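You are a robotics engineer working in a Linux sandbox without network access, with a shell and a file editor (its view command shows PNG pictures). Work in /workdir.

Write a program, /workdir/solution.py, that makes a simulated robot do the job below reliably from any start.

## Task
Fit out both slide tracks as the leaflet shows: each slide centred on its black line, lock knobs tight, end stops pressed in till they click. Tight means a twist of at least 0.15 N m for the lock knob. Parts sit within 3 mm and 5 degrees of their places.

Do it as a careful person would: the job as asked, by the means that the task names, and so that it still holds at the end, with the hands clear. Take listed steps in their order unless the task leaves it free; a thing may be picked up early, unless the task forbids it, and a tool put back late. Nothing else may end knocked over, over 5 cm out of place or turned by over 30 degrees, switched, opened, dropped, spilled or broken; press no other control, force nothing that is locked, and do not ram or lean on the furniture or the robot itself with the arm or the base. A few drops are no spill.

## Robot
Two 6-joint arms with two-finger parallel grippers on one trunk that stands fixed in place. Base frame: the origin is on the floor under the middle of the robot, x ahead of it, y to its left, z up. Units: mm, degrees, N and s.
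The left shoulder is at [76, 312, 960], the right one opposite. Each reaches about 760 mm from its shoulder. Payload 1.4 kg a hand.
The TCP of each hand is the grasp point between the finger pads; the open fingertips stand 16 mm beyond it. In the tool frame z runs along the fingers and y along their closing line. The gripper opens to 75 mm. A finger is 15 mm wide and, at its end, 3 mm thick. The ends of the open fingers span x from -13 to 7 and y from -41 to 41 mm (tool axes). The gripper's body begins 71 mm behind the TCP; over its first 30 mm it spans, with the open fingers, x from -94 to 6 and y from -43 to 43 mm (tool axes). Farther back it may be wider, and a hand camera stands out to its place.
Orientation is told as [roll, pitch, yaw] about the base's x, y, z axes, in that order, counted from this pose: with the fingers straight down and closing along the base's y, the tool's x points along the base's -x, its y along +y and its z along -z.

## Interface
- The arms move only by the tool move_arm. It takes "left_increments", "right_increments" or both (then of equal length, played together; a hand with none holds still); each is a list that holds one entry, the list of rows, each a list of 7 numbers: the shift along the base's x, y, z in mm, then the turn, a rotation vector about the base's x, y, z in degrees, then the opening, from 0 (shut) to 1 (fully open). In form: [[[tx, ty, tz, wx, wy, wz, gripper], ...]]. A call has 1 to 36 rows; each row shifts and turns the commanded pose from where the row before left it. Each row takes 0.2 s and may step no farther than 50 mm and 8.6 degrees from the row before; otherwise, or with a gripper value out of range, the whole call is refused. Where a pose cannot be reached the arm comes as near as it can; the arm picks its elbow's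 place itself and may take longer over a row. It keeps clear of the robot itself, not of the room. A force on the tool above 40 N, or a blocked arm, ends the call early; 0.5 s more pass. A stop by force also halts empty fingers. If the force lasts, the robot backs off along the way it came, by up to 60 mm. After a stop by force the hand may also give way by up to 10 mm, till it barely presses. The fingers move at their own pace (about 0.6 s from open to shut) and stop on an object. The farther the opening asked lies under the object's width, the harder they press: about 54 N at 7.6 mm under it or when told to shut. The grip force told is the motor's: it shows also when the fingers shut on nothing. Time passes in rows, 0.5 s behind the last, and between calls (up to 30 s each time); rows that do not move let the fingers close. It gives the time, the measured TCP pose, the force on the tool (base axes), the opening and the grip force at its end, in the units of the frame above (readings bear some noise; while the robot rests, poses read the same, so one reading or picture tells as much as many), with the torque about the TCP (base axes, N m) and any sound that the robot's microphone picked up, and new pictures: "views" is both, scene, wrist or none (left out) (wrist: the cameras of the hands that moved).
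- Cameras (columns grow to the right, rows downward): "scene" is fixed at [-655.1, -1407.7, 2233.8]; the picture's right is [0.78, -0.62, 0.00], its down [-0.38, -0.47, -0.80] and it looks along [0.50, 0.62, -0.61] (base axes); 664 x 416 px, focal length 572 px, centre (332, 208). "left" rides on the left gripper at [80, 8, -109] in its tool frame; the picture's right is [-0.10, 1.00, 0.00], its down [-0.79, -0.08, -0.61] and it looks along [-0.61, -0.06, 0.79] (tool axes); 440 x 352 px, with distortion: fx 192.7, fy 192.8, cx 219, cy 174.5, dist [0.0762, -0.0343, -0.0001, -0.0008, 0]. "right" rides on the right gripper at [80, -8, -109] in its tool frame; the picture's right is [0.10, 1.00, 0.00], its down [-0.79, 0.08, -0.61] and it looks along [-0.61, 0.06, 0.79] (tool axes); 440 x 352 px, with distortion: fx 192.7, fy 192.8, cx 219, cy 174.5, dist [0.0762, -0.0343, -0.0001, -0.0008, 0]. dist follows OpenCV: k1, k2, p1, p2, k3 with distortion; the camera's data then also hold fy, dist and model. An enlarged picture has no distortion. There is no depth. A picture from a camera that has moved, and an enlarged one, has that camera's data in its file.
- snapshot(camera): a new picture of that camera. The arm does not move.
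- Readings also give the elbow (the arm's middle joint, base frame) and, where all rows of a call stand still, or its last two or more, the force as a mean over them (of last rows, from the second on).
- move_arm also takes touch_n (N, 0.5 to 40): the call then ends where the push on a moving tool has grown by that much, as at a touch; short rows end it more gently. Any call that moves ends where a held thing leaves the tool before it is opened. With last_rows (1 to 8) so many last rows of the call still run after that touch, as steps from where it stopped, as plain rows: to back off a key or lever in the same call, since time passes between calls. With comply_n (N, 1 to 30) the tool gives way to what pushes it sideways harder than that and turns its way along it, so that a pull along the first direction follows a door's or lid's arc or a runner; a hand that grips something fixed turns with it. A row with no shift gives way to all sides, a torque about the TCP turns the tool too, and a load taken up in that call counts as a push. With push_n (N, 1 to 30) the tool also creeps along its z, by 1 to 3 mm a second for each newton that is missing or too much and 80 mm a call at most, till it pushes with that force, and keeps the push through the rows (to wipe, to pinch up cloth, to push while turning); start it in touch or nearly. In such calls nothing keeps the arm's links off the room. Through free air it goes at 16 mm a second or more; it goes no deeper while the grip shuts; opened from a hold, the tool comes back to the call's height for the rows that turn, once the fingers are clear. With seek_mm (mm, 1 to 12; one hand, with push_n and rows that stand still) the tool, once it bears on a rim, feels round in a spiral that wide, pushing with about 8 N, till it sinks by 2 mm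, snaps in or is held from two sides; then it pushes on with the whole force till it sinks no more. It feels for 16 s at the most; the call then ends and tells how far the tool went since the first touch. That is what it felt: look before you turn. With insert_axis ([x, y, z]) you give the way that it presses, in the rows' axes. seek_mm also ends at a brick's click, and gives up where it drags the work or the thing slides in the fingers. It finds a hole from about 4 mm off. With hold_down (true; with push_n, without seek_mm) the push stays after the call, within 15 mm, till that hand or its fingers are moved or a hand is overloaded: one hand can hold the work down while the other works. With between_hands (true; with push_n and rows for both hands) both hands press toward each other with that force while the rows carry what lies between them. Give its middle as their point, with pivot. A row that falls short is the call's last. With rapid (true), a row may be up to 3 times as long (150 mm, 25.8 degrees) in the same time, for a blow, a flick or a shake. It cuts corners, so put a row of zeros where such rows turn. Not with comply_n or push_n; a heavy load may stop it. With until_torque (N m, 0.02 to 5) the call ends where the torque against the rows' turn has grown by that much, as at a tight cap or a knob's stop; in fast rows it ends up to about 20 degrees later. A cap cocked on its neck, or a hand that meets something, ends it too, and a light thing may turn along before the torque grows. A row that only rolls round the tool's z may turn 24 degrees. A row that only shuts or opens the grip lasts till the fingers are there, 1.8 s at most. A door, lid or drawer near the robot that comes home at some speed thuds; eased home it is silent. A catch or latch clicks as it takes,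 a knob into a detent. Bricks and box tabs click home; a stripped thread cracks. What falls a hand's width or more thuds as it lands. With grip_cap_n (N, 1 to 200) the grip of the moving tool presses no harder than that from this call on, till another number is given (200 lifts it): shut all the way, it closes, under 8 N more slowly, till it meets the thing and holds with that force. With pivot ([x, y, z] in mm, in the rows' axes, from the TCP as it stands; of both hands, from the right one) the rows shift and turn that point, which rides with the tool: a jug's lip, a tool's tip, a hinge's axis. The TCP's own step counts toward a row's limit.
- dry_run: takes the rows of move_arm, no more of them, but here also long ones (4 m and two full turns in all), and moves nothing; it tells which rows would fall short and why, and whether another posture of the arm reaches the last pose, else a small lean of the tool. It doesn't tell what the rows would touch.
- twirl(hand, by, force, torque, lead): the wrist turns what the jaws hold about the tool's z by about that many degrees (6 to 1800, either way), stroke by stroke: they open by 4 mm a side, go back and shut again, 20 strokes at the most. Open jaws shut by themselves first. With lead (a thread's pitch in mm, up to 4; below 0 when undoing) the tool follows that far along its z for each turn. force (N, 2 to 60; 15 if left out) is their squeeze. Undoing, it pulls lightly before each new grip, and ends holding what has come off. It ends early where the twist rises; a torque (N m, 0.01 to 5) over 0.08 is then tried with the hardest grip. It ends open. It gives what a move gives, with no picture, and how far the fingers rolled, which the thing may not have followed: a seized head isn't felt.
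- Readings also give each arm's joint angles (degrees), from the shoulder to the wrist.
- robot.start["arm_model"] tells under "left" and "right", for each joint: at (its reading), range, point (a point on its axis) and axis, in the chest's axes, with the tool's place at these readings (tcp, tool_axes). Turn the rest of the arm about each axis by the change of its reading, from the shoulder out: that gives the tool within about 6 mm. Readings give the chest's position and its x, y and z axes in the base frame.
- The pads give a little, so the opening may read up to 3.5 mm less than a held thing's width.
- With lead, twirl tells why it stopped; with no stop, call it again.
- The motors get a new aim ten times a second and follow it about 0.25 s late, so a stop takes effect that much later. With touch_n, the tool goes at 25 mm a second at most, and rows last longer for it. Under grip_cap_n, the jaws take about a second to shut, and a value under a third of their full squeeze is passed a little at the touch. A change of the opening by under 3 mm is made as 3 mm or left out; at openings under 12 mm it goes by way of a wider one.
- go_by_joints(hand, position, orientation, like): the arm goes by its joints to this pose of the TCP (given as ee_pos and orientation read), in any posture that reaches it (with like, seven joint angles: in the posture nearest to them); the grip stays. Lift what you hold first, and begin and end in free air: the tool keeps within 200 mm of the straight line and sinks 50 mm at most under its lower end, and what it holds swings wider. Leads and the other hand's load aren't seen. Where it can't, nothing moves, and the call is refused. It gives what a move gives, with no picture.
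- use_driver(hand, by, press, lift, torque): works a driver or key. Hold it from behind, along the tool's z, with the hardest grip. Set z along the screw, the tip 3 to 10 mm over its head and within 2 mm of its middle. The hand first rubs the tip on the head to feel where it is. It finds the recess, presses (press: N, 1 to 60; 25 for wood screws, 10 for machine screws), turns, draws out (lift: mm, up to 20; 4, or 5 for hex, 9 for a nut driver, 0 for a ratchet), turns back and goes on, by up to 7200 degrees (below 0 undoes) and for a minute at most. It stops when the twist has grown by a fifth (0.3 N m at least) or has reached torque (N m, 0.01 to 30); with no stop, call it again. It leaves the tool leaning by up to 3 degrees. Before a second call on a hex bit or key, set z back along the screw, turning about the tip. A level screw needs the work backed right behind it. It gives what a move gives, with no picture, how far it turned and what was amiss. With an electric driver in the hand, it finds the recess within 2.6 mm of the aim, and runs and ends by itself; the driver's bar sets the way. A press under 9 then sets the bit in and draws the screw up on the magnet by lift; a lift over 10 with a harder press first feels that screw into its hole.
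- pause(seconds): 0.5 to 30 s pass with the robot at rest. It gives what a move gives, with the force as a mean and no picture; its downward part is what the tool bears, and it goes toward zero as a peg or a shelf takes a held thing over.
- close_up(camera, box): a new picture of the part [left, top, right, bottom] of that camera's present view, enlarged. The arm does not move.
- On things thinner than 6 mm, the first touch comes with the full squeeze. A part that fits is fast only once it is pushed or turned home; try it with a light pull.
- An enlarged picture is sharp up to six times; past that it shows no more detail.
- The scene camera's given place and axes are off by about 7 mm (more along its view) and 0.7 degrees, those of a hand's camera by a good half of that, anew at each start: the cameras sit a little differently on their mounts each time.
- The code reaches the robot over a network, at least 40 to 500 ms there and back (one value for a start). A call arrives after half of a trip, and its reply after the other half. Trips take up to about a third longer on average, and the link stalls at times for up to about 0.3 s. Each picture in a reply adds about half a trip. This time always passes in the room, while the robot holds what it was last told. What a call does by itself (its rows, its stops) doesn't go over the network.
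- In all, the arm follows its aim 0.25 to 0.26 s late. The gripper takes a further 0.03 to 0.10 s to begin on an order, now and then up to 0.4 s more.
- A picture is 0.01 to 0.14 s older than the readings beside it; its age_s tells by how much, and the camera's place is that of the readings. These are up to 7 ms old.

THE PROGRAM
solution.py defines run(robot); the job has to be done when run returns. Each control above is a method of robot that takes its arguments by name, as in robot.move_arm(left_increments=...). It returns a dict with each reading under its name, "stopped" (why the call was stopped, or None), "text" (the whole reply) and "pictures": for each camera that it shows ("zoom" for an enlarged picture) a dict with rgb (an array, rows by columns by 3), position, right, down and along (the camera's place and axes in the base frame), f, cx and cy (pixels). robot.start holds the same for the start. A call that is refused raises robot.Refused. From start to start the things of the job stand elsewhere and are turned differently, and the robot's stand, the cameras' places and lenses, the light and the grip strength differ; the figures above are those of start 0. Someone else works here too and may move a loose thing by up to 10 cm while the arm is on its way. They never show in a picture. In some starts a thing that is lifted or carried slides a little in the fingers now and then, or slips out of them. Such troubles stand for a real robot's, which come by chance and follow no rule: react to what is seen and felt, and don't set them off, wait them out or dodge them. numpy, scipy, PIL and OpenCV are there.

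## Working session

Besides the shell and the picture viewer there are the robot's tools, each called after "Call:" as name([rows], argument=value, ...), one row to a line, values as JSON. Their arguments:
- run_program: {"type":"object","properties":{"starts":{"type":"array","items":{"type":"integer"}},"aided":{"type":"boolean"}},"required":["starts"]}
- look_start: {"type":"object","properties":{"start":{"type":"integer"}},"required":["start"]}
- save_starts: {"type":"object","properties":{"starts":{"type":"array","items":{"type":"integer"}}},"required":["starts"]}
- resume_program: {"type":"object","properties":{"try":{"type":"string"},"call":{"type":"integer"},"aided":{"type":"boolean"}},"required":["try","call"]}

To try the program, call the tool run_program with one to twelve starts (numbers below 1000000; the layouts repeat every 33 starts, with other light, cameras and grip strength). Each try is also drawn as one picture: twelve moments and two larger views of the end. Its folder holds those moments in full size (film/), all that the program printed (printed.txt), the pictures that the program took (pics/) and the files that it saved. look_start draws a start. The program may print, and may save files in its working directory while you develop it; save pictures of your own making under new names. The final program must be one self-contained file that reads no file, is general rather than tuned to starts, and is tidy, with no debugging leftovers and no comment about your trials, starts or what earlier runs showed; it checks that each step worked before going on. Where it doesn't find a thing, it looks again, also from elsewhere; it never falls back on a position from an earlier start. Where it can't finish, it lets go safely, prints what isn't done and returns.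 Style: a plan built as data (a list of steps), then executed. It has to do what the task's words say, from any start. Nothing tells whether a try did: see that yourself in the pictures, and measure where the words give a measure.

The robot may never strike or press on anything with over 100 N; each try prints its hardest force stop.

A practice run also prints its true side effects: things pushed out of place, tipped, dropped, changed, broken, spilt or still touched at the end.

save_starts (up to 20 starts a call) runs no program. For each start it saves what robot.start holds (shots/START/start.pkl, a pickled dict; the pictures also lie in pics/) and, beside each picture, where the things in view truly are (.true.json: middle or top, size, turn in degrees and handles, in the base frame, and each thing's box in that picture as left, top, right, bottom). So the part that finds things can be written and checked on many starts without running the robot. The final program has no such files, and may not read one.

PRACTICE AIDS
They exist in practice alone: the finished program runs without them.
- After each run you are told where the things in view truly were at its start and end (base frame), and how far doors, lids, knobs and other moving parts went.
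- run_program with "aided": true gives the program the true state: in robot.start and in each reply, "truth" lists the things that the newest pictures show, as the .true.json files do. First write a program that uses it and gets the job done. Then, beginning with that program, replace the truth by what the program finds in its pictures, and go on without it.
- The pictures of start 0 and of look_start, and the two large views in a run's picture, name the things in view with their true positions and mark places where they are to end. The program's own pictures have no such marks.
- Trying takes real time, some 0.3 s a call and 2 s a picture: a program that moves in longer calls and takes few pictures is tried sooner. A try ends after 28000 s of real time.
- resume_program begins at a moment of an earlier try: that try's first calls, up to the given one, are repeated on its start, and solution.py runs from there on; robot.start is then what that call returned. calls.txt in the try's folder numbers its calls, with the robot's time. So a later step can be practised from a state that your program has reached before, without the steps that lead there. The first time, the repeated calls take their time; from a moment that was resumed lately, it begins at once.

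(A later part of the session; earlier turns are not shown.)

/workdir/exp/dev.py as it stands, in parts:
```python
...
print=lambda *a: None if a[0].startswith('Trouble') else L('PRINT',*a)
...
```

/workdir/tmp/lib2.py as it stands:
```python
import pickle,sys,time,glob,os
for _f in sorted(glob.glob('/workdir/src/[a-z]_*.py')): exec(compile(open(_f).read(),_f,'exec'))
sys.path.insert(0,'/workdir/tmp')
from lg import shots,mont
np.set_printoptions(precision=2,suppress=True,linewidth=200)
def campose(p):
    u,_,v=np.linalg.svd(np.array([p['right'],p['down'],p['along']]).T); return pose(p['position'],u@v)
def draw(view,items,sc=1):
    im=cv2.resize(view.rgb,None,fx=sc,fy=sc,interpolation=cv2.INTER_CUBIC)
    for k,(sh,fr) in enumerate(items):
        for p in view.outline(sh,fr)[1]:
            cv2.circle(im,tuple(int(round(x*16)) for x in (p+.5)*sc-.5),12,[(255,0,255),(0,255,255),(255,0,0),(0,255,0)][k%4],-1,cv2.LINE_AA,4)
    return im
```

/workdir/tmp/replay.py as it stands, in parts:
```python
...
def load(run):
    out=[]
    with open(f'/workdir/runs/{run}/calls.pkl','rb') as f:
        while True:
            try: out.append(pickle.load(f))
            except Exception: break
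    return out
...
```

```bash
cd /workdir && cat src/h_fit.py
```

```text
# ---------------------------------------------------------------- putting the parts on the tracks

CAGE_ROOM, SET_BACK, STUCK = 8.0, 16.0, 13.0
LOW_LEVEL, CAGE_LEVEL, HIGH_LEVEL = 6.0, 14.5, 17.5
ENTERED = -100.0
ON_PEG, IN_HOLE, ROOF = 8.4, 1.4, 23.2
PRESSES = (21, 27, 32, 36)
TWIST_GRIP, TWIST, TIGHT, STEP = 35, 0.3, 0.25, 15


def leaning(lean):
    """The tool with its pads at the origin, closing along y and leaning about y."""
    return turn(1, lean) @ TOOL_DOWN @ pose(-PAD)


def along_track(level):
    """Poses of the tool on a slide or stop that close along the track, the fingers' lowest corner at this level."""
    return np.array([pose(Z * (level + 7 * math.cos(math.radians(lean)) + 6 * abs(math.sin(math.radians(lean)))))
                     @ turn(2, flip) @ leaning(lean) for lean in np.arange(-60, 61, 7.5) for flip in (-90, 90)])


CAGES, PRESSERS = along_track(CAGE_LEVEL), along_track(ROOF + IN_HOLE)
TWISTS = np.array([pose(Z * 1.5) @ leaning(lean) for lean in range(-50, 51, 5)])


class Fitter(Hands):
    def prepare(self):
        """Learns both arms' errors and finds the parts."""
        for arm in self.arms:
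            if len(arm.sightings) < 5:
                arm.sightings.clear()
                self.calibrate(arm)
                self.survey(arm)
        for arm in self.arms[::-1]:
            self.survey(arm)

    def seated(self, kind, x, y):
        """The part of this kind that sits on the track at x, if any; of the end stops, the one at the end y."""
        return next((part for part in self.parts if part.kind is kind and part.is_on(x)
                     and (kind is not END_STOP or abs(part.frame[1, 3] - y) < 4)), None)

    def loose(self, kind, near):
        """The nearest part of this kind that is still to be fitted."""
        for searcher in [None] + self.arms:
            if searcher:
                self.survey(searcher, True, looks=6)
            parts = [part for part in self.parts if part.kind is kind and not part.fast
                     and (kind is END_STOP or not part.fitted)]
            if parts:
                return min(parts, key=lambda part: norm(part.middle - near[:3, 3]))
        raise Trouble(f"no {kind.name} is to be seen")

    def look_at(self, arm, part, sink=2.0):
        """Finds a part on the board again, if need be from farther up."""
        if not self.locate(arm, part, self.see_all(arm, part.middle), sink=sink):
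            self.withdraw(arm)
            if not self.locate(arm, part, self.see_all(arm, part.middle), 20, sink):
                self.lose(arm, part)

    # Slides.

    def plan_push(self, part, x, y, riders):
        """The arm, the cage and the end of the first stretch of a slide's cheapest way along the track."""
        start, terrain = part.frame[1, 3], self.terrain([part] + riders)
        stations = np.linspace(start, y, int(abs(y - start) / 20) + 2)
        frames = np.array([on_track(x, station) for station in stations])
        costs = np.hstack([effort(arm, terrain, frames, CAGES, part.kind.length + CAGE_ROOM) for arm in self.arms])
        rest = np.zeros(len(stations))
        for first in range(len(stations) - 2, -1, -1):
            ways = np.maximum.accumulate(costs[first:])[1:] + 2 + rest[first + 1:, None]
            rest[first] = ways.min()
        if not np.isfinite(rest[0]):
            raise Trouble(f"the {part.kind.name} cannot be reached on its track")
        ways += np.repeat([0.0 if arm is self.busy else 0.7 for arm in self.arms], len(CAGES))
        last, choice = np.unravel_index(ways.argmin(), ways.shape)
        return self.arms[choice // len(CAGES)], CAGES[choice % len(CAGES)], stations[last + 1]

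    def shove(self, arm, goal, pace):
        """Takes the tool along the track. A slide that catches is eased and rocked sideways; False if it stays caught."""
        for sway in (0, 4, 7, 10):
            if sway:
                short = difference(arm.tool, goal)[1]
                arm.bear([(pose([share * sway, -short, 0]) @ goal, 0.5 * np.sign(short) * Y) for share in (0, 1, -1)], PAD, pace=4)
            arm.glide(goal, pace=pace, free=False)
            if abs(difference(arm.tool, goal)[1]) < STUCK:
                return True
        return False

    def enter(self, part, x):
        """Pushes a slide onto a track with one finger: low at first, then raised over the track's nose and peg hole.

        The hand is tilted, which keeps the other finger clear above the track.
        """
        half = part.kind.length / 2
        opening = min(2 * half + 28, OPEN)

        def stations():
            behind, meeting, nose = part.frame[1, 3] - half - 6, -TRACK_END - 2 * half, -TRACK_END - 8
            way = [(x, meeting, LOW_LEVEL), (x, nose, LOW_LEVEL), (x, nose + 1, HIGH_LEVEL), (x, ENTERED, HIGH_LEVEL)]
            way = [station for station in way[:-1] if station[1] > behind + 8] + way[-1:]
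            return [on_track(*station) for station in [(part.frame[0, 3], behind, way[0][2])] + way]

        arm, pusher = self.cheapest(stations(), turn(1, 12) @ pose(-X * opening / 2) @ along_track(0), opening, part)
        self.take_up(arm, opening)
        self.hover(arm, stations()[0] @ pusher, 40)
        self.look_at(arm, part)
        if not (part.is_on(x) or part.faces(x)):
            raise Replan(f"the {part.kind.name} is not in line with its track")
        first, *onward = stations()
        arm.glide(pose(Z * 16) @ first @ pusher)
        arm.settle(first @ pusher, (1.5, 2.5, 2), tries=4)
        going = all(self.shove(arm, station @ pusher, 6) for station in onward)
        reached = (arm.tool @ inv(pusher))[1, 3]
        part.frame = on_track(x, reached + half - 5 * (not going))
        arm.glide(on_track(x, reached - (3 if going else 9), HIGH_LEVEL) @ pusher, free=False)
        self.withdraw(arm)
        self.look_at(arm, part)
        return going

    def push(self, part, x, y, riders=()):
        """Moves a slide along a track toward y between loosely open jaws, as far as one arm does well."""
        arm, cage, end = self.plan_push(part, x, y, list(riders))
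        self.take_up(arm, part.kind.length + CAGE_ROOM)
        self.hover(arm, on_track(x, part.frame[1, 3]) @ cage, 52 if riders else 36)
        self.look_at(arm, part)
        if not part.is_on(x):
            raise Replan(f"the {part.kind.name} is not on its track")
        at = part.frame[1, 3]
        arm.glide(pose(Z * 14) @ on_track(x, at) @ cage)
        arm.settle(on_track(x, at) @ cage, (2, 2, 1.2), tries=4)
        lead = math.copysign(CAGE_ROOM / 2 - 0.8, end - at)
        going = all(self.shove(arm, on_track(x, station + lead) @ cage, 15)
                    for station in np.linspace(at, end, int(abs(end - at) / 70) + 2)[1:])
        for _ in range(7):
            part.frame = on_track(x, apply(arm.tool, PAD)[1] - math.copysign(CAGE_ROOM / 2, lead))
            with self.look_in_touch(arm, part.middle) as view:
                seen = self.locate(arm, part, view)
            miss, moved, at = end - part.frame[1, 3], abs(part.frame[1, 3] - at) > 0.5, part.frame[1, 3]
            if not (seen and going and end == y and 0.7 < abs(miss) < STUCK):
                break
            more = 0.9 * miss if moved else math.copysign(max(abs(miss), 2), miss)
            lead = lead + more if miss * lead > 0 else math.copysign(CAGE_ROOM / 2, miss)
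            going = self.shove(arm, on_track(x, end + lead) @ cage, 3)
        arm.glide(on_track(x, part.frame[1, 3]) @ cage, free=False)
        for rider in riders:
            rider.frame[:2, 3] = apply(part.frame, BOSS)[:2]
        self.withdraw(arm, 60 if riders else HOVER)
        self.look_at(arm, part)
        return going

    def centre(self, part, x, y, riders=(), tolerance=1.3):
        """Brings a slide to its line. After a push that was too weak to move it, the next one aims beyond the line."""
        aim = y
        for tries in range(8):
            at = part.frame[1, 3]
            if abs(at - y) < tolerance + 0.15 * max(tries - 3, 0):
                return
            outside = at - part.kind.length / 2 < ENTERED - 15
            if not (self.enter(part, x) if outside else self.push(part, x, aim, riders)):
                raise Trouble(f"the {part.kind.name} is caught on its way")
            aim = aim + np.clip(y - at, -2, 2) if abs(part.frame[1, 3] - at) < 0.8 else y
        raise Trouble(f"the {part.kind.name} does not come to rest on its line")

    def fit_slide(self, kind, x, y):
        start = on_track(x, -TRACK_END - SET_BACK - kind.length / 2)
        part = self.seated(kind, x, y) or self.loose(kind, start)
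        if not (part.is_on(x) or part.faces(x)):
            self.put_down(*self.fetch(part, start), tolerance=1.2)
            if not part.faces(x):
                raise Replan(f"the {kind.name} does not stand in line with its track")
        self.centre(part, x, y)

    # End stops.

    def straddle(self, arm, target):
        """Sets the held stop astride the rail: tilted, its lower leg feels for the rail's side, then the other drops."""
        def placed(side, aside, level, tilt, yaw=0):
            shift = target[:3, 3] * [1, 1, 0] + [side * aside, 0, level]
            return pose(shift) @ turn(2, yaw) @ turn(1, side * tilt) @ pose(rotation=target[:3, :3])

        side = SIDES[self.cost_of(arm, np.array([placed(side, 5, 12, 10) for side in SIDES])).argmin()]
        down, inward = -1.5 * Z, -2.5 * side * X
        steps = [(placed(side, 5, 8, 10), down)] + [(placed(side, -3, 7, 10, yaw), down + inward) for yaw in (0, 3, -3, 3, -3, 0)]
        steps += [(placed(side, -2, 6, 0), down + inward / 2), (placed(side, 0, 6, 0), down)]
        for _ in range(3):
            back, peg = inv(arm.held), apply(arm.held, Z * 4)
            arm.glide(placed(side, 5, 20, 10) @ back)
            arm.settle(placed(side, 5, 18, 10) @ back, 1.5, peg, tries=3)
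            arm.bear([(frame @ back, force) for frame, force in steps], peg, pace=6)
            with self.look_in_touch(arm, target[:3, 3] + 12 * Z) as view:
                self.check_load(arm)
                self.see_load(arm, view)
                seen = arm.tool @ arm.held
            if seen[2, 3] < ON_PEG + 2.4 and abs(seen[0, 3] - target[0, 3]) < 5 and seen[2, 2] > 0.99:
                return
            self.withdraw(arm, 16)
        raise Trouble("the end stop does not go astride the rail")

    def find_hole(self, arm, target):
        """Loosens the jaws and slides the stop to and fro on the rail till its peg drops into the hole."""
        part, tool, width = arm.load, pose(Z * (ON_PEG - target[2, 3])) @ target @ inv(arm.held), END_STOP.length
        arm.glide(tool, free=False)
        arm.load, part.frame, shift = None, pose(-3 * Z) @ target, 0.0
        arm.grip(width + 1.2)
        for reach in (0, 3.5, 5, 7):
            if reach:
                way = np.array([pose(Y * (shift + share * reach)) @ tool for share in (-0.5, -1, 0, 0.5, 1, 0)])
                arm.drive(arm.solve(way), pace=1.5, free=False)
            with self.look_in_touch(arm, part.middle) as view:
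                if not self.locate(arm, part, view, sink=5):
                    break
            if part.frame[2, 3] < (ON_PEG + IN_HOLE) / 2 or part.frame[2, 3] > ON_PEG + 3 or not part.in_line(target[0, 3]):
                break
            shift += float(np.clip(target[1, 3] - part.frame[1, 3], -4, 4))
        arm.grip(width + 10)
        self.withdraw(arm, 30)
        self.look_at(arm, part, sink=5)

    def press(self, part, x, y):
        """Presses a stop home with the shut fingertips, harder each time till it clicks."""
        arm, presser = self.cheapest([on_track(x, y)], PRESSERS, 0, part)
        self.take_up(arm, 0)
        tool = on_track(x, y) @ presser
        tip = np.array([-6 * np.clip(10 * tool[2, 0], -1, 1), 0, 16])
        tool = pose([x, y, ROOF + IN_HOLE] - apply(tool, tip)) @ tool
        self.hover(arm, tool, 20)
        self.look_at(arm, part, sink=5)
        if not part.is_on(x):
            raise Replan("the end stop is not in its hole")
        arm.heard = ""
        for force in PRESSES:
            arm.settle(pose(Z * 6) @ tool, 1.5, tip, tries=4)
            arm.bear([(tool, -2 * Z)], tip, pace=4)
            pushes = [(pose(-Z * share * force / 2) @ tool, -Z * share * force) for share in (0.9, 0.95, 0.98, 1, 0.98, 0)]
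            arm.bear(pushes, tip, pace=40)
            part.fast = "snap" in arm.heard or "click" in arm.heard
            if part.fast:
                break
        self.withdraw(arm)
        if not part.fast:
            raise Trouble("the end stop does not click")
        part.frame = on_track(x, y)

    def fit_stop(self, x, y):
        if not self.seated(END_STOP, x, y):
            above = on_track(x, y, ON_PEG - 1)
            arm, target = self.fetch(self.loose(END_STOP, above), above)
            self.bring_over(arm, target)
            self.straddle(arm, target)
            self.find_hole(arm, target)
        part = self.seated(END_STOP, x, y)
        if not part:
            raise Replan("the end stop's peg has not found its hole")
        self.press(part, x, y)

    # Lock knobs.

    def insert(self, knob, car):
        """Stands a knob in a car's boss. Where the pin misses the hole, it tries again in ever wider circles."""
        arm, target = self.fetch(knob, car.frame @ pose(BOSS - PIN_TIP))
        self.bring_over(arm, target)

        def placed(shift):
            return pose(apply(car.frame, BOSS) - PIN_TIP + shift, target[:3, :3]) @ inv(arm.held)

        for radius in (0, 2, 3, 4, 3, 5):
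            arm.settle(placed(Z * 6), 2, apply(arm.held, PIN_TIP), tries=2)
            view = self.see_all(arm, apply(car.frame, BOSS + Z * 10))
            self.check_load(arm)
            self.see_load(arm, view)
            self.locate(arm, car, view, reach=5)
            tip = apply(arm.held, PIN_TIP)
            arm.settle(placed(Z * 3), (1, 1, 2), tip, tries=4)
            circle = [(placed(shift - 4 * Z), -Z) for shift in ring((0, 0, 0), radius, count=8)[[*range(8), 0]] if radius]
            arm.bear([(placed(-3 * Z), 0 * Z)] + circle + [(placed(-8 * Z), -1.5 * Z)], tip, pace=3)
            with self.look_in_touch(arm, apply(car.frame, BOSS + Z * 10)) as view:
                self.see_load(arm, view)
                miss = apply(arm.tool @ arm.held, PIN_TIP) - apply(car.frame, BOSS)
            if norm(miss[:2]) < 5.5 and miss[2] < -PIN_FREE / 2:
                arm.glide(pose(Z) @ arm.tool, free=False)
                self.let_go(arm, arm.gap + JAW_ROOM)
                knob.frame = pose(apply(car.frame, BOSS) - PIN_TIP - PIN_FREE * Z)
                return self.look_at(arm, knob, sink=4)
            self.withdraw(arm, 16)
        raise Trouble("the lock knob's pin does not find the boss")

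    def plan_twist(self, knob):
        """The arm and its tool's poses, in the knob's place, along the best clockwise stroke."""
        frames, terrain = knob.frame @ turn(2, -np.arange(0, 360, STEP)), self.terrain([knob])
        costs = np.hstack([effort(arm, terrain, frames, TWISTS, 40, hover=8) + 0.5 * (arm is not self.busy) for arm in self.arms])
        spans = np.arange(1, 11)
        totals = np.maximum.accumulate([np.maximum(costs, np.roll(costs, -span, axis=0)) for span in spans]) + 20 / spans[:, None, None]
        if not np.isfinite(totals.min()):
            raise Trouble("the lock knob cannot be reached in its boss")
        span, first, choice = np.unravel_index(totals.argmin(), totals.shape)
        stroke = turn(2, -STEP * np.arange(first, first + span + 2)) @ TWISTS[choice % len(TWISTS)]
        return self.arms[choice // len(TWISTS)], stroke

    def twist(self, knob, car, strokes):
        """Turns a knob by so many strokes (below 0: undoing), or till it is tight."""
        knob.frame = pose(knob.frame[:3, 3])
        arm, stroke = self.plan_twist(knob)
        stroke, middle, opening = stroke[::np.sign(strokes)], len(stroke) // 2, 40
        self.take_up(arm, opening)
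        tool = knob.frame @ stroke[middle]
        self.travel(arm, self.lifted(arm, arm.solve(tool), tool[2, 3] + 30)[0])
        self.look_at_knob(arm, knob, car)
        arm.glide(knob.frame @ stroke[middle])
        knob.fast, back = False, stroke[middle::-1]
        for _ in range(abs(strokes)):
            arm.drive(arm.solve(knob.frame @ back), pace=25)
            if norm(apply(arm.tool, PAD) - apply(knob.frame @ stroke[0], PAD)) > 3:
                arm.settle(knob.frame @ stroke[0], 2.0, tries=3)
            arm.grip(0, grip_cap_n=TWIST_GRIP)
            if arm.gap < 20:
                raise Trouble("the fingers did not shut on the lock knob")
            if strokes < 0:
                arm.drive(arm.solve(knob.frame @ stroke[1:]), 15.5, False)
            elif not arm.drive(arm.solve(knob.frame @ stroke[1:]), 15.5, False, until_torque=0.2) or arm.torque > TIGHT:
                knob.fast = self.tighten(arm)
            arm.grip(opening, grip_cap_n=200)
            if knob.fast:
                break
            back = stroke[np.argmin([norm(rotvec(inv(step) @ arm.tool)) for step in stroke])::-1]
        self.withdraw(arm, 30)
        self.look_at_knob(arm, knob, car)

    def look_at_knob(self, arm, knob, car):
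        """Finds a car again and the height of the knob in its boss."""
        view = self.see_all(arm, apply(car.frame, BOSS))
        if not self.locate(arm, car, view):
            self.look_at(arm, car)
            view = arm.close_up(knob.middle, 50)
        over_boss = apply(on_track(TRACK_X * np.sign(car.frame[0, 3]), car.frame[1, 3]), BOSS)[:2]
        knob.frame[:2, 3] = over_boss
        if not self.locate(arm, knob, view, sink=4):
            self.look_at(arm, knob, sink=4)
        if not knob.fitted:
            raise Replan("the lock knob does not stand in its boss")
        knob.frame = pose([*over_boss, np.clip(knob.frame[2, 3], KNOB_HOME, KNOB_HOME + THREAD_LENGTH)])

    def tighten(self, arm):
        """Twists the gripped knob firmly; True if it holds against that, twice, without turning on."""
        for _ in range(2):
            before, joints = arm.tool, arm.joints
            goal = arm.solve(pose(apply(before, PAD)) @ turn(2, -3) @ pose(-apply(before, PAD)) @ before)
            arm.drive([goal], 15, False, [arm.wind_up(joints, 0 * Z, PAD, -TWIST * Z)], hold=3)
            if arm.gap < 20 or arm.torque < TIGHT:
                return False
        return True

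    def fit_knob(self, x):
        """Screws a knob in. Turning drags the car, so the car is centred again before the knob locks it."""
        car = self.seated(HINGE_CAR, x, 0)
        if not car:
            raise Trouble("the hinge car is not on its track")
        if not self.seated(LOCK_KNOB, x, 0):
            self.insert(self.loose(LOCK_KNOB, car.frame), car)
        knob = self.seated(LOCK_KNOB, x, 0)
        if not knob:
            raise Replan("the lock knob does not stand in its boss")
        for _ in range(10):
            deep = knob.frame[2, 3] < KNOB_HOME + THREAD_LENGTH / 2
            if knob.fast and deep and abs(car.frame[1, 3]) < 1.8:
                return
            if knob.fast:
                self.twist(knob, car, -1)
            self.centre(car, x, 0, [knob], 1.3 if deep else 5)
            self.twist(knob, car, 4)
        raise Trouble("the lock knob does not lock its car on the line")

    # Mending and ending.

    def recover(self):
        """Frees the working hand after trouble: a load is put down, fingers round a part are opened and raised."""
        arm = self.busy
        if arm is None or not arm.sightings:
            return
        if arm.load and arm.gap > EMPTY:
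            self.withdraw(arm)
            self.set_aside(arm)
        elif arm.load:
            self.check_load(arm)
        else:
            arm.grip(max(arm.gap + 8, arm.opening), grip_cap_n=200)
            if arm.tool[2, 3] < 90:
                self.withdraw(arm)

    def check_slides(self):
        """Looks at the slides that no knob holds once more, and puts them back on their lines if they have moved."""
        for kind, x, y in [step.arguments for step in PLAN if step.action is Fitter.fit_slide]:
            part = self.seated(kind, x, y)
            if not part:
                raise Trouble(f"a {kind.name} is not on its track")
            if kind is not HINGE_CAR:
                arm, cage = self.cheapest([on_track(x, y)], CAGES, kind.length + CAGE_ROOM, part)
                self.take_up(arm, kind.length + CAGE_ROOM)
                self.hover(arm, on_track(x, y) @ cage)
                self.look_at(arm, part)
                if abs(part.frame[1, 3] - y) > 1.8:
                    self.centre(part, x, y)

    def park(self):
        self.give_way_to(None)
```

```bash
cd /workdir && for d in runs/030_start*; do echo "== $d: $(grep -c 'identify.*-> <' $d/dev.txt) found; $(grep -c 'identify.*-> None' $d/dev.txt) none; $(grep -m1 'STEP' -A0 $d/dev.txt >/dev/null; grep STEP $d/dev.txt | sed -n 2p | cut -c1-100)"; grep 'identify.*-> <' $d/dev.txt | python3 -c "
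import sys,re
o=[]
for l in sys.stdin:
    k=re.search(r'-> <([a-z ]+) \[',l).group(1); m=re.search(r'TRUTH d\[([^\]]*)\]',l)
    d=[float(x) for x in m.group(1).split()] if m else None
    o.append(k.split()[0][:3]+':'+(str(round(sum(x*x for x in d)**.5)) if d else '?'))
print('   ',' '.join(o))"; done; cat src/z_run.py
```

```text
== runs/030_start10: 12 found; 25 none;  101  STEP press an end stop into the lettered end of the port track [real 610]
    red:1 gre:1 hin:1 hin:2 sna:2 sna:1 end:1 loc:1 end:2 end:1 end:2 loc:2
== runs/030_start12: 12 found; 70 none;  114  STEP press an end stop into the lettered end of the port track [real 610]
    hin:3 sna:2 red:1 sna:2 hin:2 loc:2 loc:2 end:2 end:2 end:1 end:1 gre:2
== runs/030_start14: 12 found; 87 none;  192  STEP press an end stop into the lettered end of the port track [real 890]
    gre:2 sna:3 sna:4 hin:1 red:0 end:2 end:0 loc:1 end:1 end:3 loc:1 hin:0
== runs/030_start16: 12 found; 56 none;  133  STEP press an end stop into the lettered end of the port track [real 684]
    red:2 sna:2 end:1 hin:0 sna:1 gre:1 hin:1 end:0 loc:2 end:1 end:2 loc:2
== runs/030_start19: 12 found; 37 none;  103  STEP press an end stop into the lettered end of the port track [real 596]
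    hin:1 hin:1 gre:1 red:1 sna:1 sna:1 loc:2 loc:2 end:2 end:2 end:2 end:2
== runs/030_start2: 12 found; 24 none;   98  STEP press an end stop into the lettered end of the port track [real 570]
    red:1 hin:2 hin:1 sna:3 gre:2 sna:2 loc:3 end:3 end:1 end:1 end:1 loc:2
== runs/030_start3: 12 found; 12 none;   85  STEP press an end stop into the lettered end of the port track [real 514]
    red:1 sna:2 gre:1 hin:2 hin:2 sna:2 loc:2 end:1 end:2 loc:1 end:2 end:2
== runs/030_start4: 11 found; 112 none;  204  STEP press an end stop into the lettered end of the port track [real 850]
    red:2 gre:1 hin:1 sna:1 sna:3 hin:1 end:1 end:2 loc:3 end:2 end:2
== runs/030_start5: 12 found; 22 none;   93  STEP press an end stop into the lettered end of the port track [real 523]
    red:1 sna:2 hin:0 gre:1 hin:2 sna:3 loc:1 loc:1 end:2 end:3 end:3 end:2
== runs/030_start6: 12 found; 60 none;  161  STEP press an end stop into the lettered end of the port track [real 785]
    sna:1 red:1 hin:1 gre:0 sna:1 end:2 loc:1 end:1 end:1 loc:1 end:3 hin:2
== runs/030_start7: 12 found; 22 none;   92  STEP press an end stop into the lettered end of the port track [real 518]
    sna:2 hin:0 hin:1 sna:3 red:2 gre:2 end:2 loc:2 end:2 end:3 loc:1 end:2
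== runs/030_start8: 13 found; 11 none;   83  STEP press an end stop into the lettered end of the port track [real 460]
    hin:2 gre:1 hin:1 sna:3 sna:4 red:1 loc:1 loc:3 end:2 end:3 end:3 end:4 end:1


# ---------------------------------------------------------------- the plan

@dataclass
class Step:
    text: str
    action: object
    arguments: tuple = ()


PORT, STARBOARD = TRACK_X, -TRACK_X
TRACKS = {"port": PORT, "starboard": STARBOARD}
PLAN = [
    Step("find the board and the parts", Fitter.prepare),
    *(Step(f"press an end stop into the lettered end of the {name} track", Fitter.fit_stop, (x, STOP_Y))
      for name, x in TRACKS.items()),
    *(Step(f"slide a snap slide onto the {name} track", Fitter.fit_slide, (SNAP_SLIDE, x, 75)) for name, x in TRACKS.items()),
    *(Step(f"slide a hinge car onto the {name} track", Fitter.fit_slide, (HINGE_CAR, x, 0)) for name, x in TRACKS.items()),
    Step("slide the red eye slide onto the port track", Fitter.fit_slide, (RED_EYE, PORT, -75)),
    Step("slide the green eye slide onto the starboard track", Fitter.fit_slide, (GREEN_EYE, STARBOARD, -75)),
    *(Step(f"screw a lock knob tight in the {name} hinge car", Fitter.fit_knob, (x,)) for name, x in TRACKS.items()),
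    *(Step(f"press an end stop into the open end of the {name} track", Fitter.fit_stop, (x, -STOP_Y))
      for name, x in TRACKS.items()),
    Step("check that the slides are still on their lines", Fitter.check_slides),
    Step("take the hands clear", Fitter.park),
]
TRIES = 10


def attempt(robot, action, *arguments):
    """Runs an action; gives the trouble that it met, if any."""
    try:
        action(*arguments)
    except (Trouble, robot.Refused, ValueError, IndexError) as trouble:
        return trouble
    return None


def carry_out(robot, fitter, step):
    """Tries a step till it has worked. Each try goes on from what is known of the bench by then."""
    for _ in range(TRIES):
        trouble = attempt(robot, step.action, fitter, *step.arguments)
        if trouble is None:
            return True
        print(f"Trouble with '{step.text}': {trouble}")
        if not isinstance(trouble, Replan):
            attempt(robot, fitter.recover)
    return False


def run(robot):
    fitter = Fitter(robot)
    for index, step in enumerate(PLAN):
        if not carry_out(robot, fitter, step):
            attempt(robot, fitter.recover)
            attempt(robot, fitter.park)
            print("Not done: " + "; ".join(left.text for left in PLAN[index:]))
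            return
    print("Both slide tracks are fitted out.")
```

```bash
cd /workdir && cat src/d_arm.py
```

```text
# ---------------------------------------------------------------- one arm: its errors, its moves and its camera

class Trouble(Exception):
    """Something went other than planned; a new look may mend it."""


JOINT_LAG = np.array([0.25, 0.8, 0.6, 0.45, 0.35, 0.35])
STIFFNESS = np.radians([80.0, 80.0, 80.0, 10.0, 10.0, 10.0])
ERROR_SIZES = np.array([2.0] * 6 + [30.0] * 3 + [1.5, 1.5, 4.0] + [1.0] * 3 + [0.4] * 3)
POSE_NOISE = spread(0.5, 0.1)


def camera_pose(picture):
    left, _, right = np.linalg.svd(np.array([picture["right"], picture["down"], picture["along"]]).T)
    return pose(picture["position"], left @ right)


def rows_through(aims, pace, grip):
    """The rows of move_arm that lead through these joint angles, at most pace mm each."""
    rows = []
    for start, end in zip(aims, aims[1:]):
        count = int(np.abs(end - start).max() // 8) + 1
        while np.abs(end - start).max() > 1e-6:
            tools = link_frames(np.linspace(start, end, count + 1))[-1]
            steps = np.array([difference(a, b) for a, b in zip(tools, tools[1:])])
            excess = max(norm(steps[:, :3], axis=1).max() / pace, norm(steps[:, 3:], axis=1).max() / min(8.2, pace / 3))
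            if excess <= 1:
                rows += [step + [grip] for step in steps.tolist()]
                break
            count = max(count + 1, int(count * excess))
    return rows


class Arm:
    def __init__(self, robot, hand):
        self.robot, self.hand = robot, hand
        self.side = 1 if hand == "left" else -1
        self.heard = ""
        self.read(robot.start)
        self.told_mount = inv(SHOULDER[hand] @ link_frames(self.joints)[-1]) @ camera_pose(robot.start["pictures"][hand])
        self.mount = self.told_mount
        self.base, self.errors, self.mend, self.sightings = SHOULDER[hand], np.zeros(18), pose(), []
        self.aim, self.halt = self.joints, None
        self.lag = np.array([JOINT_LAG, -JOINT_LAG])
        self.opening, self.load, self.held = OPEN, None, None

    def read(self, reply):
        turned = Rotation.from_euler("xyz", reply[self.hand + "_orientation"], degrees=True).as_matrix()
        self.joints = joints_for(inv(SHOULDER[self.hand]) @ pose(reply[self.hand + "_ee_pos"], turned) @ TOOL_DOWN)
        self.gap, self.torque = reply[self.hand + "_finger_gap"], reply[self.hand + "_torque"][2]
        self.heard += str(reply.get("heard") or "")
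        self.reply = reply

    # Where the arm truly is. Its errors are six joint offsets, a step of its base and a step of its tool;
    # the mend is what the latest look showed beyond these.

    def frames(self, joints, errors=None):
        base, errors = (self.mend @ self.base, self.errors) if errors is None else (self.base, errors)
        frames = [nudged(base, errors[6:12]) @ frame for frame in link_frames(joints + errors[:6])]
        return frames[:-1] + [nudged(frames[-1], errors[12:])]

    @property
    def tool(self):
        return self.frames(self.joints)[-1]

    @property
    def camera(self):
        return self.tool @ self.mount

    def solve(self, tools):
        base = nudged(self.mend @ self.base, self.errors[6:12])
        return joints_for(inv(base) @ tools @ inv(nudged(pose(), self.errors[12:]))) - self.errors[:6]

    def strain(self, joints):
        """A cost for being near a joint's limit or full stretch; infinite where there is no room to work."""
        room = np.minimum(joints - JOINT_LOW, JOINT_HIGH - joints).min(-1)
        bend = joints[..., 2] - ELBOW_BEND + min(self.errors[2], 0)
        cost = np.maximum(12 - room, 0) * 0.15 + np.maximum(50 - bend, 0) ** 2 / 300 + np.maximum(bend - 125, 0) * 0.1
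        return np.where((room > 3) & (bend > 14), cost, np.inf)

    def headroom(self, terrain, joints, gaps, load=None, margin=0):
        """How far the arm could sink from each of these postures, with the load's points (tool axes) in the hand."""
        frames = self.frames(joints)
        tool = frames[-1]
        aside = (tool[:, :3, 1] * np.reshape(gaps, (-1, 1)) / 2)[:, None]
        groups = [(apply(tool, points * [1, s, 1]) + s * aside, radius)
                  for points, radius in ((TIP_POINTS, 2), (FINGER_POINTS, 6)) for s in SIDES]
        groups += [(apply(tool, PALM_POINTS), 8), (apply(tool, BOOM_POINTS), 12), (apply(tool, CAMERA_POINTS), 18),
                   (apply(frames[5], [(0, 0, 50), (0, 0, 0)]), 36), (apply(frames[3], [(0, 0, 0), (70, 0, 73)]), 44),
                   (apply(frames[2], [(0, 0, 130), (0, 0, 190)]), 44)]
        if load is not None:
            groups.append((apply(tool, load), 2))
        return np.min([terrain.headroom(points, radius, margin) for points, radius in groups], axis=0)

    # Learning the errors from pictures.

    def learn(self):
        """Fits the errors to all sightings: (joints, the camera's pose as seen, its covariance)."""
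        joints = np.array([sighting[0] for sighting in self.sightings])
        back = inv(np.array([sighting[1] for sighting in self.sightings]))
        weights = np.linalg.cholesky(inv(np.array([sighting[2] for sighting in self.sightings]) + POSE_NOISE))

        def misses(errors):
            change = back @ self.frames(joints, errors)[-1] @ self.mount
            steps = np.hstack([change[:, :3, 3], Rotation.from_matrix(change[:, :3, :3]).as_rotvec(degrees=True)])
            return np.einsum("nij,ni->nj", weights, steps)

        for _ in range(4):
            miss = misses(self.errors)
            trust = np.repeat(1 / (1 + (miss ** 2).sum(1) / 25), 6)
            slope = np.array([(misses(self.errors + 0.01 * step) - miss).ravel() / 0.01 for step in np.eye(18)])
            self.information = (slope * trust) @ slope.T + np.diag(ERROR_SIZES ** -2)
            self.errors = self.errors - np.linalg.solve(
                self.information, (slope * trust) @ miss.ravel() + self.errors / ERROR_SIZES ** 2)
        self.mend = pose()

    def doubt(self):
        """The covariance of the camera's present pose, in its own axes."""
        cameras = [self.frames(self.joints, self.errors + 0.01 * step)[-1] @ self.mount for step in np.eye(19, 18)]
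        slope = np.array([offset(cameras[-1], camera) / 0.01 for camera in cameras[:-1]])
        return slope.T @ inv(self.information) @ slope + POSE_NOISE

    def find_fingers(self):
        """Finds how the camera sits on the gripper from the outline of the open and the shut fingers."""
        anchor, covariance = inv(self.told_mount), spread(4, 0.35)
        frame = anchor
        for gap in (SHUT, OPEN):
            self.grip(max(gap, 0))
            view, edges = self.picture((120, 110, 320, 270), covered=False), finger_edges(gap)
            if gap == SHUT:
                frame = view.best_swing(edges, frame, 30)[0] @ frame
            fit = fit_shape([view], edges, frame, covariance, (10, 7, 4, 2, 2), anchor)
            if fit.score < 0.55:
                return False
            anchor = frame = fit.frame
            covariance = inv(inv(covariance) + fit.information) + spread(0.1, 0.02)
        self.mount = inv(frame)
        return True

    def picture(self, area=FULL_PICTURE, covered=True):
        picture = self.robot.close_up(camera=self.hand, box=[float(edge) for edge in area])["pictures"]["zoom"]
        self.joints = joints_for(inv(SHOULDER[self.hand]) @ camera_pose(picture) @ inv(self.told_mount))
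        return View(picture, [(shape, inv(self.mount) @ frame) for shape, frame in gripper(self.gap) if covered])

    def close_up(self, point, radius):
        """A picture of what lies within the radius of a point."""
        x, y, depth = apply(inv(self.camera), point)
        depth = max(depth, 40.0)
        half = np.clip(193 * radius * math.hypot(x, y, depth) / depth ** 2, 30, 176) * np.array([1.25, 1])
        middle = np.clip(np.array([x, y]) / depth * 193 + (219, 174.5), half, FULL_PICTURE[2:] - half)
        return self.picture([*(middle - half), *(middle + half)])

    # Moving. Each joint comes to rest short of its aim, so the aims lie that much beyond the goals.

    def send(self, rows, **options):
        for first in range(0, len(rows), 36):
            reply = self.robot.move_arm(**{self.hand + "_increments": [rows[first:first + 36]]}, **options)
            self.read(reply)
            if reply["stopped"] or any("out of reach" in key for key in reply):
                self.halt = reply["stopped"] or "out of reach"
                self.get_in_step()
                return False
        return True

    def still(self, count=1):
        return [[0.0] * 6 + [self.opening / OPEN]] * count

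    def grip(self, opening, **options):
        self.opening = float(np.clip(opening, 0, OPEN))
        return self.send(self.still(2), **options)

    def get_in_step(self):
        """Sets the robot's aim, which is unknown at first and after a call that ended early, to where the arm is."""
        tool = SHOULDER[self.hand] @ link_frames(self.joints)[-1] @ TOOL_DOWN
        turned = Rotation.from_matrix(tool[:3, :3]).as_euler("xyz", degrees=True)
        self.aim = self.joints
        try:
            self.read(self.robot.go_by_joints(hand=self.hand, position=tool[:3, 3].tolist(), orientation=turned.tolist(),
                                              like=list(self.reply[self.hand + "_joint angles"])))
        except self.robot.Refused:
            pass

    def drive(self, path, pace=40.0, free=True, winds=None, hold=1, **options):
        """Goes through a list of postures, and in free air learns how far each joint stays behind its aim.

        Winds are added to the aims, to press on something.
        """
        if not np.isfinite(path).all():
            raise Trouble("a place is out of reach")
        aims, here, start = [self.aim], self.joints, self.joints
        for goal, wind in zip(path, np.zeros(np.shape(path)) if winds is None else winds):
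            step = goal - here
            lag = self.lag.mean(0) + (self.lag[0] - self.lag[1]) / 2 * np.clip(step / 0.12, -1, 1)
            if winds is None and np.abs(here + lag - aims[-1]).max() > 0.3 and np.abs(step).max() > 0.6:
                aims.append(here + lag)
            aims.append(goal + lag + wind)
            here = goal
        aims = np.clip(aims, JOINT_LOW + [0, 0, 16, 0, 0, 0], JOINT_HIGH)
        rows = rows_through(aims, pace, self.opening / OPEN)
        if rows and norm(rows[-1][:3]) > 4 and winds is None:
            rows[-1:] = [[share * step for step in rows[-1][:6]] + rows[-1][6:] for share in (0.55, 0.3, 0.15)]
        self.aim = aims[-1]
        if not self.send(rows + self.still(hold), **options):
            return False
        if free:
            moved = np.array([np.minimum(way * step, way * (self.joints - start)) > 0.5 for way in SIDES])
            self.lag += 0.15 * moved * np.clip(self.aim - self.joints - self.lag, -1, 1)
        return True

    def glide(self, goal, pace=15.0, free=True, **options):
        """Takes the tool to a pose in a straight line."""
        start = self.tool
        step = difference(start, goal)
        shares = np.linspace(0, 1, int(max(norm(step[:3]) / 30, norm(step[3:]) / 8)) + 2)[1:]
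        tools = np.array([pose(start[:3, 3] + s * step[:3], rot(s * step[3:]) @ start[:3, :3]) for s in shares])
        if not self.drive(self.solve(tools), pace, free, **options):
            raise Trouble(f"the {self.hand} arm was stopped: {self.halt}")

    def wind_up(self, joints, force, point, torque=(0, 0, 0)):
        """How far the joints' aims must lie beyond a posture for a point of the tool to exert a force and a torque."""
        frames = self.frames(joints)
        lever = apply(frames[-1], point) - np.array([frame[:3, 3] for frame in frames[:-1]])
        axes = np.array([frame[:3, axis] for frame, (axis, _, _) in zip(frames, LINKS)])
        return (axes * (np.cross(lever / 1000, force) + torque)).sum(1) / STIFFNESS

    def bear(self, steps, point, pace=8.0, hold=1):
        """Goes through (tool pose, force) steps in touch with the work. The forces act at a point of the tool."""
        path = self.solve(np.array([tool for tool, _ in steps]))
        winds = [self.wind_up(joints, force, point) for joints, (_, force) in zip(path, steps)]
        return self.drive(path, pace, False, winds, hold)

    def settle(self, goal, tolerance, point=PAD, tries=6):
        """Glides to a pose and corrects till a point of the tool is within the tolerance (per axis) of its place."""
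        for _ in range(tries):
            self.glide(goal)
            if (np.abs(apply(goal, point) - apply(self.tool, point)) <= tolerance).all():
                return True
        return False
```

```bash
cd /workdir && tail -30 runs/030_start8/dev.txt | grep -v "^  \|Traceback" | cut -c1-200 | head -24; grep -n "identify.*-> <\|lose\|TROUBLE" runs/030_start8/dev.txt | cut -c1-170 | tail -8; cat tmp/dv.py | head -60
```

```text
TypeError: <lambda>() got an unexpected keyword argument 'otherwise'

125:  79   identify left View [ 56. 404.   4.] False -> <lock knob [ 60.8 415.   -0.1][-91.4  51.3  91.9]>  last 0.45/129 TRUTH d[ 0.   3.  -0.2] yaw 32.0 tilt 90
127:  80   identify left View [-44. 280.   4.] False -> <end stop [-28.9 273.2 -12. ][ 0.  0. 72.]>  last 0.35/179 TRUTH d[-0.9  2.2  0.6] yaw 72.0 tilt 0
129:  81   identify left View [-88. 328.   4.] False -> <end stop [-76.2 323.4 -11.8][ 0.  -0.  64.7]>  last 0.35/187 TRUTH d[-0.2  2.4  0.8] yaw -115.0 tilt 0
131:  82   identify left View [-32. 380.   4.] False -> <end stop [-12.8 381.4 -11.4][ 0.   0.  74.9]>  last 0.39/116 TRUTH d[-0.8  2.4  1.2] yaw -105.0 tilt 0
133:  83   identify left View [-136.  416.    4.] False -> <end stop [-124.3  423.2  -11.5][ 0.  -0.  50.7]>  last 0.35/180 TRUTH d[-1.3  3.2  1.1] yaw -129.0 tilt 0
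150:  88    identify left View [-16. 336.   4.] True -> <end stop [-10.  344.5 -11.3][ 0.  -0.  69.3]>  last 0.48/191 TRUTH d[-0.   0.5  1.3] yaw 69.0 tilt 0
155:  88   lose RAISED Replan('the end stop was not where it had been')
157:  88  TROUBLE Replan('the end stop was not where it had been') 
exec(open('/workdir/tmp/lib2.py').read())
from replay import *
os.chdir('/workdir/tmp'); exec(open('/workdir/exp/dev.py').read())
def parts_room(arm,t,q,gap,margin=0):
    out=[]; oh=Terrain.headroom
    def h(s,p,r,m=0):
        v=oh(s,p,r,m); out.append(round(float(v.min()))); return v
    Terrain.headroom=h; arm.headroom(t,np.atleast_2d(q),gap,margin=margin); Terrain.headroom=oh; return out
```

```bash
cd /workdir && python3 - <<'E'
import json,glob
for s in (4,6,14):
    f=glob.glob(f'shots/{s}/*scene*.true.json')+glob.glob(f'shots/{s}/pics/*scene*.true.json')
    t=json.load(open(f[0]))
    t=t if isinstance(t,list) else t.get('things',t)
    print(s,[(x['name'][:8],[round(v) for v in x['centre']]) for x in t if 'centre' in x])
E
grep -n "survey\|identify.*-> <" runs/030_start4/dev.txt | cut -c1-150
```

```text
4 [('snap sli', [323, -35, 752]), ('hinge ca', [339, -272, 762]), ('eye slid', [606, -450, 760]), ('snap sli', [348, -336, 752]), ('hinge ca', [618, -546, 762]), ('eye slid', [723, -411, 760]), ('lock kno', [466, 205, 752]), ('lock kno', [619, 100, 750]), ('end stop', [353, 142, 751]), ('end stop', [368, 326, 751]), ('end stop', [525, 225, 751]), ('end stop', [500, 321, 751])]
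6 [('snap sli', [341, 129, 752]), ('hinge ca', [340, -346, 762]), ('eye slid', [677, -222, 760]), ('snap sli', [634, -408, 752]), ('hinge ca', [352, -225, 762]), ('eye slid', [575, -314, 760]), ('lock kno', [624, 377, 752]), ('lock kno', [582, 269, 752]), ('end stop', [375, 318, 751]), ('end stop', [328, 406, 751]), ('end stop', [505, 314, 751]), ('end stop', [442, 371, 751])]
14 [('snap sli', [427, -195, 752]), ('hinge ca', [604, -240, 762]), ('eye slid', [410, -281, 760]), ('snap sli', [296, -259, 752]), ('hinge ca', [633, -324, 762]), ('eye slid', [505, -192, 760]), ('lock kno', [578, 466, 752]), ('lock kno', [599, 391, 752]), ('end stop', [321, 318, 751]), ('end stop', [352, 488, 751]), ('end stop', [472, 361, 751]), ('end stop', [496, 523, 751]), ('hood bow', [440, -429, 836]), ('hood bow', [440, -501, 836]), ('teak pad', [440, -570, 750]), ('thumb nu', [278, -650, 750])]
33:  24  survey right { [real 109]
39:  27   identify right View [ 196. -312.    4.] False -> <red eye slide [ 213.9 -309.7  -12.6][ 0. -0. 26.]>  last 0.38/157 TRUTH d[ 0.9  1.3 -0.6] 
48:  29   identify right View [  84. -352.    4.] False -> <green eye slide [  96.4 -349.2  -11.5][ -0.    0.  168.9]>  last 0.32/124 TRUTH d[0.4 0.8 
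52:  30   identify right View [  84. -456.    4.] False -> <hinge car [ 108.8 -445.2  -11.7][   0.     0.  -137.5]>  last 0.29/158 TRUTH d[0.8 0.8 0.4
65:  35   identify right View [-188.   64.    4.] False -> <snap slide [-187.3   65.1  -11.5][  0.    0.  136.6]>  last 0.37/113 TRUTH d[-0.3  0.1  1.
92:  44   identify right View [-160. -228.    4.] False -> <snap slide [-162.8 -236.8   -9.6][ 0.   0.  28.3]>  last 0.33/145 TRUTH d[-0.8 -0.8  2.9] 
114:  51   identify right View [-164. -168.    4.] False -> <hinge car [-171.5 -171.3  -11.9][   0.    -0.  -173.9]>  last 0.39/141 TRUTH d[-0.5  0.7 
164:  84  survey left { [real 554]
169:  87   identify left View [  0. 312.   4.] False -> <end stop [ 15.1 325.6 -11.5][ 0.  -0.  68.8]>  last 0.43/124 TRUTH d[0.1 0.6 1.1] yaw -111.0 
172:  88   identify left View [-24. 404.   4.] False -> <end stop [ -9.6 423.3 -12.3][-0.   0.  56.9]>  last 0.27/134 TRUTH d[0.4 2.3 0.3] yaw -123.0 
174:  89   identify left View [-52. 300.   4.] False -> <lock knob [-50.6 319.2  -0.8][-90.7  49.2  94.4]>  last 0.51/140 TRUTH d[ 1.   2.5 -1.4] yaw 
177:  90   identify left View [-152.  404.    4.] False -> <end stop [-143.1  426.9  -11. ][0.  0.  9.5]>  last 0.29/159 TRUTH d[-1.1  0.9  1.6] yaw -
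180:  91   identify left View [-164.  228.    4.] False -> <end stop [-157.7  241.8  -11. ][ 0.  -0.  89.3]>  last 0.38/144 TRUTH d[-0.7 -0.2  1.6] ya
250: 129  survey left { [real 684]
312: 164  survey right { [real 766]
```

```bash
cd /workdir && grep "identify" runs/030_start4/dev.txt | python3 -c "
import sys,re
for l in sys.stdin:
    m=re.search(r'View \[([^\]]*)\]',l); p=[float(x) for x in m.group(1).split()]
    if abs(p[0]-109)<50 and abs(p[1]-200)<50: print(l[:150].rstrip())
"; grep -n "BOARD_HALF\b" src/*.py | head -3; grep -n "LEAFLET" src/c_models.py; cat tmp/replay.py | head -50
```

```text
  99   identify left View [112. 204.   4.] False -> None
 116   identify left View [108. 208.   4.] False -> None
 149   identify left View [104. 204.   4.] False -> None
 163   identify left View [100. 208.   4.] False -> None
src/c_models.py:7:BOARD_HALF = np.array([95.0, 230.0])
src/e_bench.py:104:    return 0.0 if (np.abs(point[:2]) < BOARD_HALF).all() else BENCH
src/f_plan.py:65:    on_edge = (np.abs(spots[:, :2]) > BOARD_HALF - radius + 8).any(1) & (spots[:, 2] == 0)
64:LEAFLET, LEAFLET_ANYWHERE = leaflet_shape(4), leaflet_shape(60)
65:LEAFLET_FACE = Shape([plain(box(0, 1, 0, 1, -2, -1))],
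import pickle, cv2, numpy as np
def load(run):
    out=[]
    with open(f'/workdir/runs/{run}/calls.pkl','rb') as f:
        while True:
            try: out.append(pickle.load(f))
            except Exception: break
    return out
def decode(rep):
    r=dict(rep)
    if 'pictures' in r: r['pictures']={k:{**p,'rgb':cv2.imdecode(p['rgb'],cv2.IMREAD_UNCHANGED)} for k,p in r['pictures'].items()}
    return r
class End(Exception): pass
class Fake:
    class Refused(Exception): pass
    def __init__(s,run,upto=10**9):
        s.run=run; s.calls=load(run); s.start=decode(s.calls[0][3]); s.i=0; s.upto=upto
    def __getattr__(s,name):
        def call(**kw):
            s.i+=1
            if s.i>=len(s.calls) or s.i>s.upto: raise End()
            n,nm,k,r=s.calls[s.i]
            assert nm==name,(s.i,nm,name)
            return decode(r)
        return call
def pics(run,ns,out,cols=3,scale=1):
    c=load(run); ims=[]
    for n in ns:
        r=decode(c[n][3])
        for k,p in r.get('pictures',{}).items():
            im=p['rgb'][...,::-1].copy(); cv2.putText(im,str(n),(5,20),0,0.7,(0,0,255),2); ims.append(im)
    h=max(i.shape[0] for i in ims); w=max(i.shape[1] for i in ims)
    M=np.zeros((h*((len(ims)+cols-1)//cols),w*cols,3),np.uint8)
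    for j,i in enumerate(ims): M[j//cols*h:j//cols*h+i.shape[0],j%cols*w:j%cols*w+i.shape[1]]=i
    cv2.imwrite(out,cv2.resize(M,None,fx=scale,fy=scale,interpolation=cv2.INTER_AREA))
if __name__=='__main__':
    import sys
    pics(sys.argv[1],[int(a) for a in sys.argv[4:]],'/workdir/tmp/p.png',int(sys.argv[2]),float(sys.argv[3]))
```

View /workdir/runs/030_start4/film/00.png

```text
The path /workdir/runs/030_start4/film/00.png does not exist. Please provide a valid path.
```

```bash
cd /workdir && python tmp/replay.py 030_start4 4 0.6 99 116 149 163
```

```text
(no output)
```

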